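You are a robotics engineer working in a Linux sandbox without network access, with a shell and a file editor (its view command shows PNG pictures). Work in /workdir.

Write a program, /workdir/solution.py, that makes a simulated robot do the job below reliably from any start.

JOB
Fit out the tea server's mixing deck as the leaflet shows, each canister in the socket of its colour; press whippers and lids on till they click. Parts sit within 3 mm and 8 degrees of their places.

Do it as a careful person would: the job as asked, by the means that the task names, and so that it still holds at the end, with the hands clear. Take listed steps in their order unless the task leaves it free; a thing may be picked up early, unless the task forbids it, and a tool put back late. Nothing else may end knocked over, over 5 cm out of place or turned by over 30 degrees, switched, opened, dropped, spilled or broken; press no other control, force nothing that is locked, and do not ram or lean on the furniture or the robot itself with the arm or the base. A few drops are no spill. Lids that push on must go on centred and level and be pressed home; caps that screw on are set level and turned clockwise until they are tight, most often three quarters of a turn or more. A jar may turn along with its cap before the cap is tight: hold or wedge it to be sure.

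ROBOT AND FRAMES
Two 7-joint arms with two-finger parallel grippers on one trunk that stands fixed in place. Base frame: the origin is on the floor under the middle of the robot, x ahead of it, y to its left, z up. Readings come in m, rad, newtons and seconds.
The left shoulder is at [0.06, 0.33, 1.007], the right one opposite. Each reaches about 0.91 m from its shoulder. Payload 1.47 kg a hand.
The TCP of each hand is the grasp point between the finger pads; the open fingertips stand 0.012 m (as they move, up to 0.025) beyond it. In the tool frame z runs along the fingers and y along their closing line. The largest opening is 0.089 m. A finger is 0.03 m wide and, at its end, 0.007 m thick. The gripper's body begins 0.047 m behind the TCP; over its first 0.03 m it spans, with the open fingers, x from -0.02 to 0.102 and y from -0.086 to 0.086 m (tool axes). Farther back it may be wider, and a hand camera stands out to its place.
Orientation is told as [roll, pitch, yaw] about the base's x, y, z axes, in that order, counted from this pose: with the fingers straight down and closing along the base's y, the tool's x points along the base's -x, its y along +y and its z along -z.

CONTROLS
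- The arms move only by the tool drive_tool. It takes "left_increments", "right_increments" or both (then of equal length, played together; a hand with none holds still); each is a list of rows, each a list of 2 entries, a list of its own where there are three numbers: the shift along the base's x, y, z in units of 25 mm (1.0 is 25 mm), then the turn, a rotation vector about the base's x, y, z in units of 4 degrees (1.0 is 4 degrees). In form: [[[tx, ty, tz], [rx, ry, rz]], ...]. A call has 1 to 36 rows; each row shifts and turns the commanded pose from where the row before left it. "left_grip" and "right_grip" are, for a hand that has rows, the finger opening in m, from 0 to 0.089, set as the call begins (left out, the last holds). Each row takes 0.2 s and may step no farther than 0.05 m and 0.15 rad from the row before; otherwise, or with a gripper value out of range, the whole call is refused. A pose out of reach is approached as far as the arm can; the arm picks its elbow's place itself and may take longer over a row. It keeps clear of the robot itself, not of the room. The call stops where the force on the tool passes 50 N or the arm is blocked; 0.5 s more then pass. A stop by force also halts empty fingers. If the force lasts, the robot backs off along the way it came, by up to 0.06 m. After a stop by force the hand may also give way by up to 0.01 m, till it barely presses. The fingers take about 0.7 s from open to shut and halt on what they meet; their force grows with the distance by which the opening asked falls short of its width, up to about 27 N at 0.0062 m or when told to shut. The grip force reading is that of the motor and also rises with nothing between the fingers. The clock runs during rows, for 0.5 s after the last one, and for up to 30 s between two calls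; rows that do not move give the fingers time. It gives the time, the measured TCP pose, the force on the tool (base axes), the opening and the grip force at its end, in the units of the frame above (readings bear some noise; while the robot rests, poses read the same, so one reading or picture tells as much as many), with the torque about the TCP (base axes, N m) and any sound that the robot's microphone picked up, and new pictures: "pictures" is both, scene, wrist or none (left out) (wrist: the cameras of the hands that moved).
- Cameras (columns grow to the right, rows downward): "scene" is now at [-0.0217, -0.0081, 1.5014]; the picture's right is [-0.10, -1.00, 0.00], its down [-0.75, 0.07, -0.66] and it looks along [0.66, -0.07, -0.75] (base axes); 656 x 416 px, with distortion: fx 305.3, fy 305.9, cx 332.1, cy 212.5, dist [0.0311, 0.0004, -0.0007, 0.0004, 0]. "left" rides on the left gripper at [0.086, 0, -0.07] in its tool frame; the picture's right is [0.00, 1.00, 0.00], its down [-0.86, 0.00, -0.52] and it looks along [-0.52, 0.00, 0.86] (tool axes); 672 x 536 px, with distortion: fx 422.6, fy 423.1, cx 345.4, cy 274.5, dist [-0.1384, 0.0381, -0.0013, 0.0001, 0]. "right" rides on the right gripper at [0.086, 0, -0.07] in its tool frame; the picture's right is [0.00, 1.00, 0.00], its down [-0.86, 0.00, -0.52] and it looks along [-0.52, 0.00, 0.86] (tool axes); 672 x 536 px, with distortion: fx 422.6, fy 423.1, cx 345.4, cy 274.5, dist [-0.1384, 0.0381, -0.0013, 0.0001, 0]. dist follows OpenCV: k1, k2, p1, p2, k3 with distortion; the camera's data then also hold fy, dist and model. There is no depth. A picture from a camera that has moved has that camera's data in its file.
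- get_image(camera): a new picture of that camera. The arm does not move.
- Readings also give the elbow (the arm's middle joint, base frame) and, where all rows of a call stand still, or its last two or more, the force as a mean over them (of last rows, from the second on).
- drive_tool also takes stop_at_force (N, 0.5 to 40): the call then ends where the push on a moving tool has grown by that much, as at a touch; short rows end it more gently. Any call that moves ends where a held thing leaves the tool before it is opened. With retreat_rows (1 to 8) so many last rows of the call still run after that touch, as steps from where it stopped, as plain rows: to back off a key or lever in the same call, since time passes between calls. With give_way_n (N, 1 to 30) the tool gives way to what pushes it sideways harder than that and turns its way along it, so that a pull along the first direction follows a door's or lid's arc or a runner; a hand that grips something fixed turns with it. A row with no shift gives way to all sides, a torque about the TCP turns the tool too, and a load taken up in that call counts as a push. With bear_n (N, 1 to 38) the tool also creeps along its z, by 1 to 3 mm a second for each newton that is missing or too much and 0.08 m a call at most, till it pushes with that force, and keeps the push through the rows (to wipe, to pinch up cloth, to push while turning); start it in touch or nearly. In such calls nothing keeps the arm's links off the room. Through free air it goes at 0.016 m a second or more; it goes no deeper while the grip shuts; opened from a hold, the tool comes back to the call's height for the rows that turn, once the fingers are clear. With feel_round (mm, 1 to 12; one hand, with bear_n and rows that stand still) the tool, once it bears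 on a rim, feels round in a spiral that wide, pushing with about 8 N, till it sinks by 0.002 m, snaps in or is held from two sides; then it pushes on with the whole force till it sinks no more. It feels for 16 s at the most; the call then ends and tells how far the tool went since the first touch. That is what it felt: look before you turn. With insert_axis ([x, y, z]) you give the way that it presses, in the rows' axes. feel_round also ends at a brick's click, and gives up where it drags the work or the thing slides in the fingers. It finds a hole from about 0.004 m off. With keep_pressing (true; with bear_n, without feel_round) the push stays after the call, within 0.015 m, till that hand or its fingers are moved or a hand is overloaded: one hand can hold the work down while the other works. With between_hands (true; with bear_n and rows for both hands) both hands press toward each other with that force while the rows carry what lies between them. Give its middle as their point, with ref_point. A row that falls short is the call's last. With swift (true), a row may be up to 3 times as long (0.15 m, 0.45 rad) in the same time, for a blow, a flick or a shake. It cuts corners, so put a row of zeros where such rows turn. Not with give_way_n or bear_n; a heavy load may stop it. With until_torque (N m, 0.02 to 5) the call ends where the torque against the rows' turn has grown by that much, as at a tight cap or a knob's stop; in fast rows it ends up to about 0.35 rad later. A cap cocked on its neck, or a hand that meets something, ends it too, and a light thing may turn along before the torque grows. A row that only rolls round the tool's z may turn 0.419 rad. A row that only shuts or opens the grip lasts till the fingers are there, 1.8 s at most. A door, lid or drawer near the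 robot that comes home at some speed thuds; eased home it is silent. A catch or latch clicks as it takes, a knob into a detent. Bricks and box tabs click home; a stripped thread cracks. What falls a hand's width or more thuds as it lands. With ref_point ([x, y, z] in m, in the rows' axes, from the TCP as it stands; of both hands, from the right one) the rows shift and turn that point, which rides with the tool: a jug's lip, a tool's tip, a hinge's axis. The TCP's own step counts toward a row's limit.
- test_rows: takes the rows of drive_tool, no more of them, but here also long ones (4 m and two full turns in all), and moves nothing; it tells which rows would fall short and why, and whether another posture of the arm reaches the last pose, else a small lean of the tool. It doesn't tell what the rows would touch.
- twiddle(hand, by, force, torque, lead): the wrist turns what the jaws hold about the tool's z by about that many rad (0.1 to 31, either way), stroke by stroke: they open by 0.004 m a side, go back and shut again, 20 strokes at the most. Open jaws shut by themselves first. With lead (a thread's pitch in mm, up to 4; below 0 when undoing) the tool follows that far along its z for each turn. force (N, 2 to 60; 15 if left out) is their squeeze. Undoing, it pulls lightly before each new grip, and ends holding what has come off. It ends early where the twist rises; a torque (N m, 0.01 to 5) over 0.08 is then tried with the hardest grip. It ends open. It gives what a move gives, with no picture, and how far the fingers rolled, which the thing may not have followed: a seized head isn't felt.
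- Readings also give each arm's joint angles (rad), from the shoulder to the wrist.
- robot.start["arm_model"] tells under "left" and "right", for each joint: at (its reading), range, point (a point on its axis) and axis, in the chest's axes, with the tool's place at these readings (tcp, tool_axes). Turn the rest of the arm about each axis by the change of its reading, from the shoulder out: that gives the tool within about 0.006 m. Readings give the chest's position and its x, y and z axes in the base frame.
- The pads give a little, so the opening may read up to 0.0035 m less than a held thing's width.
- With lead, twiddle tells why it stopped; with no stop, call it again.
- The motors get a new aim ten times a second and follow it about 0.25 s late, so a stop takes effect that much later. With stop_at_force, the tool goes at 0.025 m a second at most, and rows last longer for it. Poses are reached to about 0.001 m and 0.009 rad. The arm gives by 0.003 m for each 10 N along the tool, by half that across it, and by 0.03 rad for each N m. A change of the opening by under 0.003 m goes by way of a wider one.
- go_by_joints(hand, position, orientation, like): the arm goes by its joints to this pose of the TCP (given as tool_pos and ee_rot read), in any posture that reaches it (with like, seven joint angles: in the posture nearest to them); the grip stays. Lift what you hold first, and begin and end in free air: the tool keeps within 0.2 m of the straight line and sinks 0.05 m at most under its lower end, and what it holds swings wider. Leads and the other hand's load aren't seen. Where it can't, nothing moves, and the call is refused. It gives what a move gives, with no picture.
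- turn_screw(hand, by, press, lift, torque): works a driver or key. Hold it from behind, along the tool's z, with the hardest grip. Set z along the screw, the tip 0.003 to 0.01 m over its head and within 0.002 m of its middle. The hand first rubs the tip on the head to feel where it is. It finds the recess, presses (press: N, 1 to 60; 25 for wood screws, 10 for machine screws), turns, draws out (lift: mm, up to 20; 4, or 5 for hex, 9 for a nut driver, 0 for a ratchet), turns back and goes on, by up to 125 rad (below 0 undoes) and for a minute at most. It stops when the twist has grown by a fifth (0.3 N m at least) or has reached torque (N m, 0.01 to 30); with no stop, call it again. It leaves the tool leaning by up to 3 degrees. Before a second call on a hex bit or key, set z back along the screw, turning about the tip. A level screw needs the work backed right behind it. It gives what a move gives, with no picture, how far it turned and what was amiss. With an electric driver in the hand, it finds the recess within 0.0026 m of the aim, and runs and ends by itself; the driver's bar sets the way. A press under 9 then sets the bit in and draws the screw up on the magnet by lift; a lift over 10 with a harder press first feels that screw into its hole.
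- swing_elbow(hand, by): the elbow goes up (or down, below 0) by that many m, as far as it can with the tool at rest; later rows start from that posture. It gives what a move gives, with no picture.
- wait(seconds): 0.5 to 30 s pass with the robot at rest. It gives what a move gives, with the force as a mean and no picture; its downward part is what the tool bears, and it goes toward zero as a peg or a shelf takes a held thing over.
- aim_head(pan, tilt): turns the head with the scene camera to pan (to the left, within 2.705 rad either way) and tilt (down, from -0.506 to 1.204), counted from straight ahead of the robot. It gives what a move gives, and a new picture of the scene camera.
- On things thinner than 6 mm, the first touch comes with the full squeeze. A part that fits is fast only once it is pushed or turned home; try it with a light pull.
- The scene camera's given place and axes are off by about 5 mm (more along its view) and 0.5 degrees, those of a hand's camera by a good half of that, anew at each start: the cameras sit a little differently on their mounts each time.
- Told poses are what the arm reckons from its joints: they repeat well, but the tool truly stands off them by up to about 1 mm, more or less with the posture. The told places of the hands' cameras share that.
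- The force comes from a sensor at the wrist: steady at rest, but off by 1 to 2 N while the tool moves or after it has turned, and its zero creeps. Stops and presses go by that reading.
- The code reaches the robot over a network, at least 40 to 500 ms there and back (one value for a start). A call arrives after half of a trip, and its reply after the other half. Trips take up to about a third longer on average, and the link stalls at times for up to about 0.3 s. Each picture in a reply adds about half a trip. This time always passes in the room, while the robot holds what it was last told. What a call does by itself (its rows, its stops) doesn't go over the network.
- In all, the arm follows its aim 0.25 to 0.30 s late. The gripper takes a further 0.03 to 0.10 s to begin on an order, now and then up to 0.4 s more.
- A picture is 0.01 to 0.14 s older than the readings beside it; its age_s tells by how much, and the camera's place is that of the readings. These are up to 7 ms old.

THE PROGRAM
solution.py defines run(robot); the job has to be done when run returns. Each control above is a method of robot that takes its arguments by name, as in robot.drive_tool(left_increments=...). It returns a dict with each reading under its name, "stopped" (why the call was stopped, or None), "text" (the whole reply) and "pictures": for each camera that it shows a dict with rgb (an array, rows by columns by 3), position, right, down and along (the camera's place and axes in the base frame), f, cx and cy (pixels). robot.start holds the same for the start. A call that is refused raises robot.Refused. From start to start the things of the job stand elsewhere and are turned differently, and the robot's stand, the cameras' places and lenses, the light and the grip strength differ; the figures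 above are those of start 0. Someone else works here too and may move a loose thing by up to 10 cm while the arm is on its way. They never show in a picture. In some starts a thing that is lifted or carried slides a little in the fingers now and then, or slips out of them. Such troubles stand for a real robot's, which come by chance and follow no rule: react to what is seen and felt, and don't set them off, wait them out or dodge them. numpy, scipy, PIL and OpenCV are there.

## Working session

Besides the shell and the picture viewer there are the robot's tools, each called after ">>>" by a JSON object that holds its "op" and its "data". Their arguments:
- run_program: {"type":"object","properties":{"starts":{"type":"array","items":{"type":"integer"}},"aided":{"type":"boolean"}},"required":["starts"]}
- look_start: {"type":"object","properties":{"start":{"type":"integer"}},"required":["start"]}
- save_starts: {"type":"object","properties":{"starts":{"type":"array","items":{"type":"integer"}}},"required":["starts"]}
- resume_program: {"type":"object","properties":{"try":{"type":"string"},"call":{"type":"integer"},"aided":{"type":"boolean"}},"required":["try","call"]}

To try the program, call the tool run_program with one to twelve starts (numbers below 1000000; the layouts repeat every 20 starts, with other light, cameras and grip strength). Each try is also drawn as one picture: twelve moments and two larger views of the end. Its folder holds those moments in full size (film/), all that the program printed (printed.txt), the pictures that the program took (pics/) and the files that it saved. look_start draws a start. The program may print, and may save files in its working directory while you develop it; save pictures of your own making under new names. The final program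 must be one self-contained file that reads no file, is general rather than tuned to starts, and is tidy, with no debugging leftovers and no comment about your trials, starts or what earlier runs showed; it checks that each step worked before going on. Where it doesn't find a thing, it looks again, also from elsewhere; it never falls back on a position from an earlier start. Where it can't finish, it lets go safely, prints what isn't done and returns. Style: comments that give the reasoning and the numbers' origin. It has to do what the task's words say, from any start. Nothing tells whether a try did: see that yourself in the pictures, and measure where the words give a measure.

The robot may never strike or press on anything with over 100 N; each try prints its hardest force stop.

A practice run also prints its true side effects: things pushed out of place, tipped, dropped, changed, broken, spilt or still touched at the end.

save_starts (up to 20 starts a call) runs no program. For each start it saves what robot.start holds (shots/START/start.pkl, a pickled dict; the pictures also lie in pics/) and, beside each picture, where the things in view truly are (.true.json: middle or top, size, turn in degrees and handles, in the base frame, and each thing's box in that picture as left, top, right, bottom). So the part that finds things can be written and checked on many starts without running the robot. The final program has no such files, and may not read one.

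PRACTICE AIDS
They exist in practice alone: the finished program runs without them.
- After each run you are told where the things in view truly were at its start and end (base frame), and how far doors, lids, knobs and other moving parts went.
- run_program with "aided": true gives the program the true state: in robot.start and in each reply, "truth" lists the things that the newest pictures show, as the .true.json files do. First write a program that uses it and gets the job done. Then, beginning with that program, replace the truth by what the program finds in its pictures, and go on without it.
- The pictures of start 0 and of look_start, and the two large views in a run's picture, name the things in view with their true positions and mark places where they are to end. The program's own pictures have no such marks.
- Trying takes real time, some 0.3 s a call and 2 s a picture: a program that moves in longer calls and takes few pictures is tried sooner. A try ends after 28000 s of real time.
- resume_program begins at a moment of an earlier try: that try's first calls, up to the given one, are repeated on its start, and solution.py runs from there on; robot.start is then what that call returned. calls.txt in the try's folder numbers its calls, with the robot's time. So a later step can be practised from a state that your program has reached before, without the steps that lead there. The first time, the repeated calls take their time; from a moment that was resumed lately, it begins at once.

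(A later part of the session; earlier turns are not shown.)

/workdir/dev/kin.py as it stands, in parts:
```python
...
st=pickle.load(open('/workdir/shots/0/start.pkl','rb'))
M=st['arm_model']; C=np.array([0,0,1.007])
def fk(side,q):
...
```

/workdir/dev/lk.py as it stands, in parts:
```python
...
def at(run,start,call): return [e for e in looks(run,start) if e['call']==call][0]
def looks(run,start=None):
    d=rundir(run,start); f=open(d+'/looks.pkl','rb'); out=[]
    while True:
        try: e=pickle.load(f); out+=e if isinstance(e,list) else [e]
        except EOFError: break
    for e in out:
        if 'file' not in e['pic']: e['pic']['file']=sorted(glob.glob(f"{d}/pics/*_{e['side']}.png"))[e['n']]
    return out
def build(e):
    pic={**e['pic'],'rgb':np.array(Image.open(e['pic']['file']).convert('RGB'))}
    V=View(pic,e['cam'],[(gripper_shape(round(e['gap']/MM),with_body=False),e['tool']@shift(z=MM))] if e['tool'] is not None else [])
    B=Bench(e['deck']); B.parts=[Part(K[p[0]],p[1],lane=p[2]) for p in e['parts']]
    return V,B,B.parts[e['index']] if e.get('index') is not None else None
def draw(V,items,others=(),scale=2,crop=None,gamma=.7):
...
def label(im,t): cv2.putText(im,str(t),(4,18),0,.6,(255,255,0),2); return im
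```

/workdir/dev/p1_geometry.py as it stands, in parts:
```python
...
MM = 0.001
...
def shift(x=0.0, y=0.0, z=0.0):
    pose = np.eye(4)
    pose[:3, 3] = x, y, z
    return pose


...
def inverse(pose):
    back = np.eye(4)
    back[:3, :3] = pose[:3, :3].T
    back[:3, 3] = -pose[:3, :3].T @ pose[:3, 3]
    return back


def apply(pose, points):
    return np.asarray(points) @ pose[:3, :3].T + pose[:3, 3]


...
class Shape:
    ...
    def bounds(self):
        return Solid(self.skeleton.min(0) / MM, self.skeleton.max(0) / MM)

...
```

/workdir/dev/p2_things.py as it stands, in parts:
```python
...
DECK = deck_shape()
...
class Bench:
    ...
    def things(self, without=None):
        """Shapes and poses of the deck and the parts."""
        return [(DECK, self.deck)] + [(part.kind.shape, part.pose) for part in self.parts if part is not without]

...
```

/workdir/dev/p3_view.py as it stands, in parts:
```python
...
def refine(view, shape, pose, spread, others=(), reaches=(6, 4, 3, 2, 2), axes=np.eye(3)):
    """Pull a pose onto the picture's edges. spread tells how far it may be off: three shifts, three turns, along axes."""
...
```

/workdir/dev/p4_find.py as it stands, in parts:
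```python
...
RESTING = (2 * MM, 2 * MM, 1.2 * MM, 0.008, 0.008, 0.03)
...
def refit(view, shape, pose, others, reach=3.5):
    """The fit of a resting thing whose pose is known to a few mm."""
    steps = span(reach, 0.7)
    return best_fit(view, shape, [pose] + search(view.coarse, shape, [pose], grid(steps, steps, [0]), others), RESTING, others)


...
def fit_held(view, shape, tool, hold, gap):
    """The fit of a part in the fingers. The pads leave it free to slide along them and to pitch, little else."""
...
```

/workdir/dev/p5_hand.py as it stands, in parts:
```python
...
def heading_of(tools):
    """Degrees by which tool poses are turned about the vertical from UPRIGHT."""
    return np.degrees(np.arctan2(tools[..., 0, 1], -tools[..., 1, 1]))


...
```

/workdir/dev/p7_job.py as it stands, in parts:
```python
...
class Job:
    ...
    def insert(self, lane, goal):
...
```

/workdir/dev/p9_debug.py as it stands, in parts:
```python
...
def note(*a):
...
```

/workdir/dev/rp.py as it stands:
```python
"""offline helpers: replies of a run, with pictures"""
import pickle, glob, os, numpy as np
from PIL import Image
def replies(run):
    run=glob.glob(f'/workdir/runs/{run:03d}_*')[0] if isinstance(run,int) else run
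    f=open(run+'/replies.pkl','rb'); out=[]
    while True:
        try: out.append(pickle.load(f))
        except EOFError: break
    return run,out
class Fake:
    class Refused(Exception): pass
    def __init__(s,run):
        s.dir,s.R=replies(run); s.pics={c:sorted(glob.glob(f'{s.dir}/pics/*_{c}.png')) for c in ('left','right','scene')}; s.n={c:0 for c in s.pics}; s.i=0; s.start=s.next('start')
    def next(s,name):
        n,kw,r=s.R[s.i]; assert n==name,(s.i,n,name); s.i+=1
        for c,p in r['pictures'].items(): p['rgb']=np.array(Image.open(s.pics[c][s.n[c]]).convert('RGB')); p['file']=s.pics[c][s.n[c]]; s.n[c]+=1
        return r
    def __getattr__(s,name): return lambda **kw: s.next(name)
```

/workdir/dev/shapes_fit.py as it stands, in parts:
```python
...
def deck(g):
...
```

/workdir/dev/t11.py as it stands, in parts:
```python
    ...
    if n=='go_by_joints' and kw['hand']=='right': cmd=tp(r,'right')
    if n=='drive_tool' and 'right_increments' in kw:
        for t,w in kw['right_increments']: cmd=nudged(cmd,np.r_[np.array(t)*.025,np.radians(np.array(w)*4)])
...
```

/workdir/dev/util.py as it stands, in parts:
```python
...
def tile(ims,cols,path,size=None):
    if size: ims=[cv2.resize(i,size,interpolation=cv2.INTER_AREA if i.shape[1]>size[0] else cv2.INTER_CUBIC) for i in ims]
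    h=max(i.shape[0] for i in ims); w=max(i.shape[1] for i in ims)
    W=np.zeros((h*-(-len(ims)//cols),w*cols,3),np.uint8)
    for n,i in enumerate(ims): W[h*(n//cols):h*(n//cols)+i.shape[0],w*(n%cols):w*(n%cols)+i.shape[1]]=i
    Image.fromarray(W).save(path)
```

```bash
cd /workdir && grep -h "find bowl\|nose" runs/011_start11/log.txt | head -6 | cut -c1-120; grep -A40 -m1 "== bowl 2" runs/011_start11/log.txt | grep -v "find lid\|find can" | cut -c1-130 | head -40;  grep -h -A1 "find bowl" runs/011_start12/log.txt | head -6 | cut -c1-120;  grep -A8 -m1 "== bowl 2" runs/011_start12/log.txt | cut -c1-130
```

```text
 28   54 find bowl 0.62 [572.9 -180.7 770.5] 0.91 0.85 0.90 <578.7 -181.9 750.1 y-0.7 l0.2>
 28   54 nose 0.92 0.75
 28   54 find bowl 0.61 [574.0 -263.5 770.5] 0.95 0.83 0.91 <577.5 -264.0 750.2 y-1.2 l0.1>
 28   54 nose 1.00 0.67
 28   54 find bowl 0.59 [573.8 -346.3 770.5] 0.95 0.85 0.87 <576.4 -346.0 750.0 y-0.6 l0.1>
 28   54 nose 0.87 0.81
 58  114 == bowl 2 right 0.83 76.00 <578 -346 785 h-1 t10> <656 -89 805 h-1 t10>
 60  117 resight 0.91 0.75 [0.7 0.1 -0.4 0.0]
 62  120 resight 0.92 0.71 [0.4 -0.1 -0.4 -0.0]
 63  122 grip 54.00 [0.6 -0.6 0.3]
 65  126 held 0.82 [-1.3 0.3 0.8 1.5 5.7 -1.0] 0.82 [-0.6 0.4 0.4 2.3 16.7 -1.7]
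 65  126 hold 0.82 0.69 [-1.3 0.3 0.8 1.5 5.7 -1.0]
 65  126 seat 0.94 0.33 [0.2 0.1 -0.0 -0.3]
 67  132 push 6 [-0.1 0.4 4.0] [-0.7 -0.3 0.2] []
 68  134 push 9 [-0.6 0.4 2.9] [-2.4 -0.2 -0.4] []
 71  138 held 0.80 [-1.2 -0.1 1.0 0.4 6.2 -0.3] 0.84 [-1.0 -0.1 1.0 0.8 13.8 -0.6]
 71  138 hold 0.80 0.68 [-1.2 -0.1 1.0 0.4 6.2 -0.3]
 71  138 seat 0.95 0.33 [0.0 -0.1 0.1 -0.3]
 73  143 push 6 [-0.9 0.7 15.2] [-0.3 0.1 -0.2] []
 74  146 push 9 [-0.6 0.4 4.2] [-3.4 -0.2 0.8] []
 77  149 held 0.81 [0.2 0.1 0.3 0.2 3.7 -0.1] 0.84 [0.3 0.3 0.2 -1.0 6.5 0.8]
 77  149 hold 0.81 0.69 [0.2 0.1 0.3 0.2 3.7 -0.1]
 77  149 seat 0.93 0.34 [0.2 0.0 -0.1 0.4]
 79  154 push 6 [0.4 0.4 15.9] [-1.9 -0.2 0.9] []
 80  156 push 9 [0.7 -0.3 15.3] [-0.6 0.2 0.2] []
 81  158 TROUBLE the bowl does not go in
 88  170 gone lid 0.70 0.70 <729.7 156.6 750.1 y179.5 l0.0>
 92  176 == bowl 2 left 0.34 76.00 <551 -80 785 h-1 t10> <653 -89 805 h-1 t10>
 95  184 resight 0.89 0.80 [1.9 -0.6 -0.0 -1.8]
 97  188 resight 0.90 0.77 [0.2 0.1 -0.1 -0.0]
 98  190 grip 53.30 [0.3 0.2 2.2]
100  192 hold 0.91 0.75 [-1.2 0.9 0.8 1.6 0.6 1.1]
100  192 seat 0.95 0.38 [-0.2 -0.0 0.2 -0.3]
102  198 push 6 [-0.1 0.3 -1.0] [-0.9 0.9 2.5] []
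106  201 check 0.95 0.67 [0.7 -0.1 0.3 0.6 -3.1 -0.0]
106  201 == whipper 0 right 0.82 35.00 <732 -184 796 h-0 t10> <655 67 821 h-1 t10>
109  209 resight 0.91 0.93 [-0.3 0.2 -0.1 -0.0]
111  213 resight 0.89 0.93 [-0.1 -0.3 0.1 0.0]
112  215 grip 12.90 [0.2 -0.1 -0.3]
114  219 held 0.77 [-0.1 1.0 -0.0 0.7 -0.1 0.5] 0.83 [3.2 0.7 -6.0 -0.6 -95.9 -0.6]
114  219 hold 0.77 0.61 [-0.1 1.0 -0.0 0.7 -0.1 0.5]
114  219 seat 0.98 0.49 [-0.3 0.1 0.1 -0.0]
116  225 !! snap stopped in row 11 (right hand): the force on the tool changed by as much as was asked; the commanded pose now lie
 28   53 find bowl 0.66 [573.0 -222.2 770.2] 0.96 0.84 0.97 <577.2 -222.1 749.7 y0.2 l0.2>
 28   53 nose 0.89 0.75
 28   53 find bowl 0.64 [573.7 -303.8 770.2] 0.99 0.83 0.95 <576.7 -304.0 749.8 y-0.1 l0.1>
 28   53 nose 1.00 0.67
 28   53 find bowl 0.63 [573.2 -385.9 770.2] 0.97 0.86 0.98 <576.3 -386.0 749.6 y-0.4 l0.1>
 28   53 nose 0.97 0.81
 58  113 == bowl 2 right 0.83 76.00 <578 -386 785 h-0 t10> <654 -129 805 h-0 t10>
 60  116 resight 0.93 0.76 [1.0 -0.5 0.1 -0.0]
 62  119 resight 0.94 0.71 [-0.2 0.3 -0.2 0.0]
 63  121 grip 54.00 [0.5 -0.1 0.4]
 65  125 hold 0.86 0.69 [-0.6 -1.1 0.2 0.6 8.3 -0.4]
 65  125 seat 0.97 0.32 [0.7 0.3 0.3 0.8]
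 67  130 push 6 [-0.3 0.3 -0.4] [-1.3 0.6 4.1] []
 71  133 check 0.99 0.62 [0.5 -0.7 -0.2 0.1 0.6 0.0]
 71  133 == whipper 0 right 0.82 35.00 <730 -223 796 h0 t10> <651 28 821 h-0 t10>
```

```bash
cd /workdir && grep -A70 -m1 "== lid 0" runs/011_start15/log.txt | grep -v "find " | cut -c1-130 | head -50; grep -A12 -m1 "== canister 2" runs/011_start15/log.txt | grep -v "find " | cut -c1-130; grep -B2 -A2 "slid too far" runs/011_start15/log.txt | cut -c1-130;  grep calibrated runs/011_start15/log.txt
```

```text
247  457 == lid 0 left 0.65 70.00 <719 212 783 h-1 t15> <724 41 879 h-1 t15>
249  460 resight 1.00 0.85 [-0.1 0.4 -0.7 -9.6]
251  463 resight 0.97 0.85 [-0.2 0.1 -0.5 -0.1]
252  465 grip 48.00 [0.1 0.1 0.1]
254  469 hold 0.96 0.71 [2.8 2.3 0.6 -0.8 1.0 12.6]
254  469 seat 0.98 0.25 [-0.4 0.3 -0.2 -9.2]
256  470 hold 0.89 0.72 [-2.2 -0.8 1.5 -0.3 2.8 -0.7]
256  470 seat 0.93 0.32 [0.0 -0.3 -0.0 1.8]
258  474 !! snap stopped in row 6 (left hand): the force on the tool changed by as much as was asked; the commanded pose now lies 
258  474 push 6 [1.5 -0.7 1.9] [0.6 -0.4 -0.7] ['snap']
261  476 check 0.98 0.85 [-1.0 0.2 -0.9 1.2 -2.4 6.1]
261  476 == lid 1 left 10.12 80.00 <720 132 780 h89 t10> <582 173 780 h-46 t10>
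263  491 resight 0.91 0.99 [-0.4 -0.2 -0.4 3.1]
265  494 resight 0.90 0.99 [0.2 0.2 -0.1 0.3]
266  496 grip 58.00 [-0.7 0.3 2.1]
268  502 hold 0.88 0.88 [1.2 0.7 0.2 2.0 3.0 -1.8]
271  507 == lid 1 right 1.66 70.00 <578 173 783 h44 t15> <722 -37 879 h-1 t15>
274  514 resight 0.98 0.85 [0.1 0.7 -0.3 0.1]
276  518 resight 0.96 0.85 [-0.1 -0.2 -0.5 1.6]
277  520 grip 48.00 [0.0 0.0 0.0]
279  526 held 0.84 [-0.1 -0.5 0.8 -2.0 0.7 1.9] 0.95 [4.2 1.7 -3.0 -1.6 91.0 8.3]
279  526 hold 0.95 0.72 [4.2 1.7 -3.0 -1.6 91.0 8.3]
279  526 seat 0.97 0.31 [-0.3 0.1 -0.0 -1.6]
281  528 hold 0.94 0.72 [0.0 0.1 0.6 0.8 0.2 0.4]
281  528 seat 0.95 0.29 [0.4 0.0 0.2 -4.1]
283  531 push 6 [0.7 -0.7 6.7] [0.4 -0.3 0.9] []
286  534 held 0.83 [-0.1 0.6 -0.7 0.4 -2.2 -0.7] 0.88 [-2.7 -0.1 1.6 0.0 -59.0 -2.1]
286  534 hold 0.83 0.72 [-0.1 0.6 -0.7 0.4 -2.2 -0.7]
286  534 seat 0.95 0.31 [-0.1 0.3 0.2 0.5]
288  538 push 6 [0.5 0.7 11.3] [-0.2 -0.6 1.5] []
291  540 held 0.83 [0.2 0.0 0.2 -0.1 -0.1 0.5] 0.95 [-4.1 -2.0 3.9 -1.1 -90.0 -4.3]
291  540 hold 0.95 0.74 [-4.1 -2.0 3.9 -1.1 -90.0 -4.3]
291  540 seat 0.93 0.30 [0.4 0.0 0.2 5.2]
293  542 hold 0.94 0.74 [-0.1 0.0 -0.5 -0.2 -0.5 0.8]
293  542 seat 0.93 0.31 [-0.4 -0.3 0.1 4.8]
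295  546 !! snap 
295  546 push 6 [0.4 -0.0 -0.4] [0.5 -0.1 4.0] ['snap']
299  550 check 0.82 0.85 [0.1 0.0 -1.0 -1.1 1.4 -1.5]
299  550 TROUBLE there is no way to take hold of the lid
302  553 TROUBLE there is no way to take hold of the lid
196  360 == canister 2 right 0.84 70.00 <609 131 821 h-1 t10> <722 -116 841 h-1 t10>
197  363 TROUBLE the right hand did not get there (out of reach)
200  366 gone lid 0.64 0.70 <722.8 293.4 750.3 y178.9 l0.0>
 39   82 hold 0.85 0.69 [2.6 -0.6 9.9 -5.0 263.8 1.1]
 39   82 seat 0.98 0.47 [-0.4 0.1 0.2 -1.1]
 39   82 TROUBLE the bowl has slid too far in the fingers
 47  101 gone lid 0.57 0.60 <723.1 293.7 750.3 y-0.8 l0.0>
 47  101 find lid 0.96 [740.7 315.9 759.9] 0.00 0.43 0.99 <740.7 315.9 750.3 y0.0 l0.0>
--
106  205 hold 0.87 0.60 [2.8 -0.3 -5.6 -1.7 -97.0 -1.7]
106  205 seat 0.96 0.67 [0.1 -0.1 -0.2 0.2]
106  205 TROUBLE the whipper has slid too far in the fingers
113  217 == whipper 1 left 0.34 35.00 <540 -35 796 h-1 t10> <643 -36 821 h-1 t10>
116  223 resight 0.93 0.94 [-1.0 -0.5 0.8 -0.0]
--
134  257 hold 0.84 0.62 [2.9 -0.2 -6.0 -0.5 -103.0 -0.5]
134  257 seat 0.97 0.53 [-0.2 0.6 -0.4 -0.1]
134  257 TROUBLE the whipper has slid too far in the fingers
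141  268 == whipper 2 left 0.38 35.00 <537 -104 797 h-1 t15> <641 -114 822 h-1 t15>
144  275 resight 0.90 0.94 [-1.1 -1.1 0.4 -0.0]
 26   51 calibrated <682.4 -37.2 750.3 y-1.0 l0.0> [-1.5 0.1 0.8 0.0 -0.6 -5.9] [1.4 -3.6 -1.5 0.9 -1.2 -1.4] [-138.4 -18.0 1.8]
```

```bash
cd /workdir/dev && cat > /tmp/v1.py <<'E'
import sys; sys.path.insert(0,'/workdir/dev')
from lk import *
solution.note=lambda *a:None
ims=[]
for run,st,call in [(11,12,80),(11,15,39),(11,15,106),(11,15,279),(11,10,184),(11,13,183)]:
    e=at(run,st,call); V,B,p=build(e)
    if call in(184,183):
        o=[t for t in B.things() if t[0] is not DECK]; f=refit(V,DECK,B.deck,o,5); ims.append(label(draw(V,[(DECK,f.pose)],o,scale=1),call))
    elif p: 
        f=fit_held(V,p.kind.shape,e['tool'],inverse(e['tool'])@p.pose,e['gap']); ims.append(label(draw(V,[(p.kind.shape,f.pose)],scale=1),call))
        T=min(e['truth'],key=lambda t:np.linalg.norm(np.array(t['centre'])-p.pose[:3,3]) if p.kind.name in t['name'] else 9)
        note(st,call,f.share,p.pose,f.pose,apply(f.pose,p.kind.shape.bounds.middle)*1e3,T['centre'],T['tilt'])
    else: ims.append(label(V.rgb.copy(),call))
tile(ims,3,'/tmp/a.png',(560,447))
E
python3 /tmp/v1.py
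```

```text
  0    0 15 39 0.85 <647.6 41.4 803.9 y-1.1 l0.3> <651.9 41.9 794.6 y-1.2 l15.3> [639.1 42.3 808.8] [0.64, 0.043, 0.809] 16
  0    0 15 106 0.87 <645.9 -37.1 819.8 y-0.9 l0.1> <647.7 -36.9 825.8 y-0.9 l5.5> [649.5 -36.8 844.9] [0.646, -0.036, 0.839] 1
  0    0 15 279 0.95 <723.7 -38.2 864.5 y179.1 l0.2> <727.0 -40.0 868.4 y178.6 l5.3> [726.3 -40.0 876.4] [0.724, -0.038, 0.872] 0
```

View /tmp/a.png

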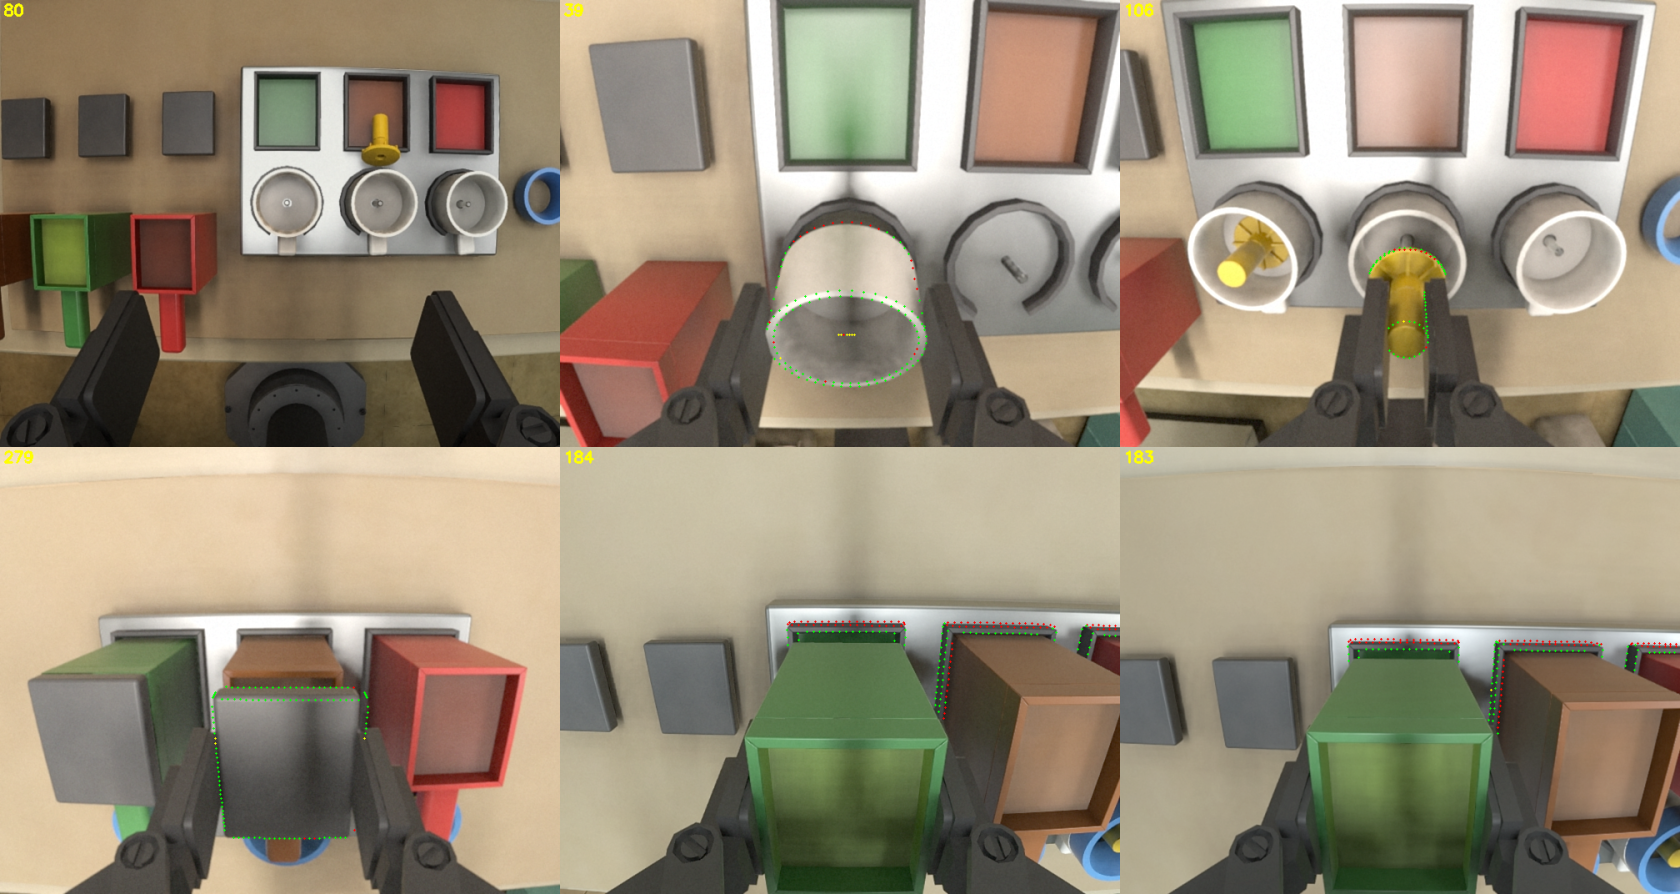

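```bash
cd /workdir/dev && cat > /tmp/v1.py <<'E'
import sys; sys.path.insert(0,'/workdir/dev')
from lk import *
for st,lo,hi,y in [(11,58,106,0),(12,58,75,0),(10,45,70,0)]:
    print('start',st)
    for e in looks(11,st):
        if lo<=e['call']<=hi:
            T=min((t for t in e['truth'] if 'bowl' in t['name']),key=lambda t:np.linalg.norm(np.array(t['centre'][:2])-e['tool'][:2,3]),default=None)
            if T: print(e['call'],e['side'],'held' if e['index'] is not None else '    ',T['centre'],T['yaw']+90,T['tilt'],'tool',(e['tool'][:3,3]*1e3).round(),'signed tilt',round(np.degrees(np.arcsin(e['tool'][0,2]))))
E
python3 /tmp/v1.py
```

```text
start 11
58 right      [0.646, -0.01, 0.787] 0.0 0 tool [654. -10. 841.] signed tilt 10
60 right      [0.567, -0.345, 0.767] -1.0 0 tool [ 577. -345.  830.] signed tilt -10
62 right      [0.567, -0.345, 0.767] -1.0 0 tool [ 578. -346.  784.] signed tilt -10
65 right held [0.644, -0.087, 0.821] -9.0 1 tool [655. -89. 838.] signed tilt -10
71 right held [0.646, -0.086, 0.822] -9.0 2 tool [657. -88. 840.] signed tilt -10
77 right held [0.648, -0.088, 0.822] -9.0 1 tool [659. -89. 840.] signed tilt -11
88 right      [0.544, -0.077, 0.767] -10.0 0 tool [510. -78. 980.] signed tilt 27
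90 right      [0.544, -0.077, 0.767] -10.0 0 tool [ 562. -159.  980.] signed tilt 27
92 right      [0.646, -0.01, 0.787] 0.0 0 tool [652. -10. 980.] signed tilt 27
95 left      [0.544, -0.077, 0.767] -10.0 0 tool [551. -79. 829.] signed tilt 10
97 left      [0.544, -0.077, 0.767] -10.0 0 tool [552. -80. 785.] signed tilt 10
100 left held [0.644, -0.086, 0.82] -11.0 0 tool [653. -88. 840.] signed tilt 10
106 left      [0.645, -0.086, 0.787] -11.0 0 tool [653. -88. 840.] signed tilt 10
start 12
58 right      [0.644, -0.051, 0.787] 0.0 0 tool [652. -51. 840.] signed tilt 10
60 right      [0.568, -0.386, 0.767] 0.0 0 tool [ 577. -384.  829.] signed tilt -10
62 right      [0.568, -0.386, 0.767] 0.0 0 tool [ 578. -386.  784.] signed tilt -10
65 right held [0.643, -0.13, 0.821] 6.0 1 tool [ 654. -130.  838.] signed tilt -10
71 right      [0.644, -0.13, 0.787] 6.0 0 tool [ 655. -130.  842.] signed tilt -11
73 right      [0.644, -0.13, 0.787] 6.0 0 tool [ 730. -222.  837.] signed tilt 10
75 right      [0.644, -0.13, 0.787] 6.0 0 tool [ 730. -224.  796.] signed tilt 10
start 10
45 right      [0.635, 0.023, 0.787] 1.0 0 tool [644.  24. 841.] signed tilt 10
47 right      [0.563, -0.309, 0.767] 0.0 0 tool [ 570. -308.  830.] signed tilt 10
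50 right      [0.563, -0.309, 0.767] 0.0 0 tool [ 526. -309.  980.] signed tilt 27
52 right      [0.563, -0.309, 0.767] 0.0 0 tool [ 574. -310.  830.] signed tilt -10
54 right      [0.563, -0.309, 0.767] 0.0 0 tool [ 575. -309.  784.] signed tilt -10
57 right held [0.635, -0.054, 0.821] 1.0 0 tool [648. -54. 839.] signed tilt -10
62 right      [0.636, -0.056, 0.787] 4.0 0 tool [648. -55. 841.] signed tilt -10
64 right      [0.563, -0.391, 0.767] 0.0 0 tool [ 571. -392.  830.] signed tilt 10
66 right      [0.563, -0.391, 0.767] 0.0 0 tool [ 572. -391.  785.] signed tilt 10
69 right held [0.636, -0.133, 0.82] 1.0 0 tool [ 644. -132.  838.] signed tilt 10
```

```bash
cd /workdir/dev && cat > /tmp/v1.py <<'E'
import sys; sys.path.insert(0,'/workdir/dev')
from lk import *
rows={}
for run,sts in [(9,[1]),(10,[2,3,4,6,7]),(11,[4,9,10,11,12,13,15,16])]:
  for st in sts:
    for e in looks(run,st):
        if e['index'] is None: continue
        k=e['parts'][e['index']][0]
        if k not in('bowl','funnel','whipper'): continue
        T=min((t for t in e['truth'] if k in t['name']),key=lambda t:np.linalg.norm(np.array(t['centre'][:2])-e['tool'][:2,3]),default=None)
        if T and T['tilt']<5: rows.setdefault(k,{}).setdefault(round(T['yaw']+90-heading_of(e['tool'])),[]).append(e['gap']*1e3)
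for k in rows: print(k,{a:(round(np.mean(v),2),len(v)) for a,v in sorted(rows[k].items())})
E
python3 /tmp/v1.py | sed 's/np.float64//g'
```

```text
bowl {-66: ((54.0), 6), -65: ((54.0), 8), -64: ((54.0), 6), -63: ((54.0), 1), -38: ((53.6), 1), -37: ((53.2), 1), -36: ((53.2), 1), -30: ((53.6), 2), -10: ((53.3), 1), -8: ((53.3), 3), -1: ((54.05), 13), 0: ((54.0), 35), 1: ((54.04), 7), 6: ((53.7), 1)}
whipper {-14: ((12.8), 1), -2: ((12.84), 14), -1: ((12.79), 20), 0: ((12.83), 12), 1: ((12.77), 3), 2: ((12.7), 2), 11: ((12.9), 1), 13: ((12.9), 1)}
funnel {-7: ((53.6), 1), -3: ((54.1), 2), -2: ((54.07), 6), -1: ((54.05), 22), 0: ((53.97), 12), 1: ((53.94), 7), 2: ((54.0), 1)}
```

```bash
cd /workdir && sed -n '/^197 /,/^212 /p' runs/011_start15/log.txt | cut -c1-130 | head -40; cd dev; cat > /tmp/v2.py <<'E'
import sys; sys.path.insert(0,'/workdir/dev')
from rp import *
d,R=replies(f'/workdir/runs/011_start15')
for k in (195,197,203): print(k,R[k][0],len(R[k][1].get('right_increments',[])),[l for l in R[k][2]['text'].split('\n') if l.startswith('right') and ('pos' in l or 'rot' in l or 'joint' in l or 'hand' in l)]); print()
print(R[0][2]['arm_model']['right']['range'])
E
python3 /tmp/v2.py
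cat > /tmp/v1.py <<'E'
import sys; sys.path.insert(0,'/workdir/dev')
from lk import *
solution.note=lambda *a:None
ims=[]
for run,st,call in [(11,10,184),(11,13,183),(11,16,180)]:
    e=at(run,st,call); V,B,p=build(e); o=[t for t in B.things() if t[0] is not DECK]
    note(B.deck,[t['centre'] for t in e['truth'] if 'deck' in t['name']])
    for dx in (-3,-2,-1,0,1,2,3):
        f=refine(V,DECK,shift(dx*MM)@B.deck,RESTING,o,reaches=(3,2,2)); print(f"{dx}:{f.share:.2f}/{(f.pose[0,3]-B.deck[0,3])*1e3:.1f}",end=' ')
    print(); f=refit(V,DECK,B.deck,o,5); im=draw(V,[(DECK,f.pose)],o,scale=3); ims.append(im[570:900,700:2000])
tile(ims,1,'/tmp/a.png')
E
python3 /tmp/v1.py
```

```text
197  363 TROUBLE the right hand did not get there (out of reach)
200  366 gone lid 0.64 0.70 <722.8 293.4 750.3 y178.9 l0.0>
200  366 find lid 0.78 [725.8 309.2 759.9] 0.69 0.70 0.84 <722.1 289.7 750.3 y2.2 l0.0>
200  366 find lid 0.41 [718.9 301.8 759.9] 0.64 0.70 0.85 <722.3 290.5 750.0 y-0.1 l0.1>
200  366 find lid 0.37 [486.5 18.9 759.9] 0.48 0.77 0.59 <490.8 18.7 750.4 y81.0 l0.0>
200  366 find lid 0.29 [738.2 294.3 759.9] 0.64 0.70 0.85 <722.4 290.5 749.9 y-0.1 l0.1>
200  366 find lid 0.17 [486.4 -16.3 759.9] 0.52 0.77 0.93 <460.4 -17.8 750.5 y134.2 l0.0>
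200  366 find lid 0.16 [705.2 286.9 759.9] 0.64 0.63 0.99 <722.5 299.7 749.6 y0.3 l0.1>
200  366 find lid 0.15 [486.3 54.0 759.9] 0.52 0.77 0.90 <462.1 51.7 750.1 y45.5 l0.0>
202  371 find lid 0.40 [490.5 -41.5 759.9] 0.71 0.68 0.95 <472.3 -70.5 750.3 y-0.2 l0.0>
202  371 find lid 0.32 [489.8 11.3 759.9] 0.74 0.68 0.92 <472.8 18.4 750.3 y-0.3 l0.1>
202  371 find lid 0.24 [490.3 -77.8 759.9] 0.68 0.75 0.94 <477.3 -65.6 750.3 y89.8 l0.0>
202  371 find lid 0.15 [880.0 -127.5 759.9] 0.84 0.32 0.73 <898.6 -119.6 750.2 y86.3 l0.1>
202  371 == canister 2 right 0.84 70.00 <609 131 821 h-1 t10> <722 -116 841 h-1 t10>
203  374 TROUBLE the right hand did not get there (out of reach)
207  382 == canister 2 right 0.84 70.00 <609 131 821 h-1 t10> <722 -116 841 h-1 t10>
210  391 resight 0.96 0.89 [-0.7 0.6 -0.2 2.9]
212  395 resight 0.98 0.70 [-0.1 0.1 0.1 -6.0]
195 drive_tool 2 ['right_tool_pos: [0.6475, -0.1154, 0.8549]', 'right_ee_rot: [-0.005, -0.166, 3.126]', 'right_joint angles: [2.826, -1.375, -1.571, 1.126, -1.265, 1.761, 0.85]', "right joints allow a turn about the tool's z of: [2.269, -3.84]"]

197 drive_tool 7 ['right_tool_pos: [0.627, 0.0252, 0.8687]', 'right_ee_rot: [-0.002, 0.03, 3.124]', 'right_joint angles: [3.061, -1.326, -1.621, 1.133, -1.351, 1.613, 1.07]', 'right hand out of reach, approached as far as the arm can: row 5 (row 5: joint 1 at its end (1 is at the shoulder); short by 0.035 m and 0.052 rad)', "right joints allow a turn about the tool's z of: [1.92, -4.014]"]

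203 drive_tool 5 ['right_tool_pos: [0.6224, 0.0653, 0.9186]', 'right_ee_rot: [0.002, 0.293, 3.131]', 'right_joint angles: [3.061, -1.258, -1.573, 1.297, -1.546, 1.557, 1.229]', 'right hand out of reach, approached as far as the arm can: row 4 (row 4: joint 1 at its end (1 is at the shoulder); short by 0.039 m and 0.052 rad)', "right joints allow a turn about the tool's z of: [1.745, -4.189]"]

[[-3.05433, 3.05433], [-2.02458, 2.05949], [-3.05433, 3.05433], [-0.05236, 3.15905], [-3.05433, 3.05433], [-1.65806, 3.10669], [-3.05433, 3.05433]]
  0    0 <681.8 -54.5 750.2 y0.5 l0.0> [[0.682, -0.055, 0.77]]
-3:0.71/-2.6 -2:0.73/-2.6 -1:0.82/-0.4 0:0.82/-0.4 1:0.53/0.5 2:0.58/1.6 3:0.57/2.7 
  0    0 <693.9 -35.4 750.7 y-0.4 l0.0> [[0.693, -0.035, 0.77]]
-3:0.67/-2.9 -2:0.53/-1.7 -1:0.79/-0.7 0:0.59/0.2 1:0.60/0.7 2:0.55/1.8 3:0.60/2.5 
  0    0 <688.3 -3.7 750.6 y-0.3 l0.0> [[0.686, -0.004, 0.77]]
-3:0.79/-3.2 -2:0.89/-1.1 -1:0.89/-1.0 0:0.59/-0.1 1:0.60/1.0 2:0.66/2.1 3:0.66/2.2 
```

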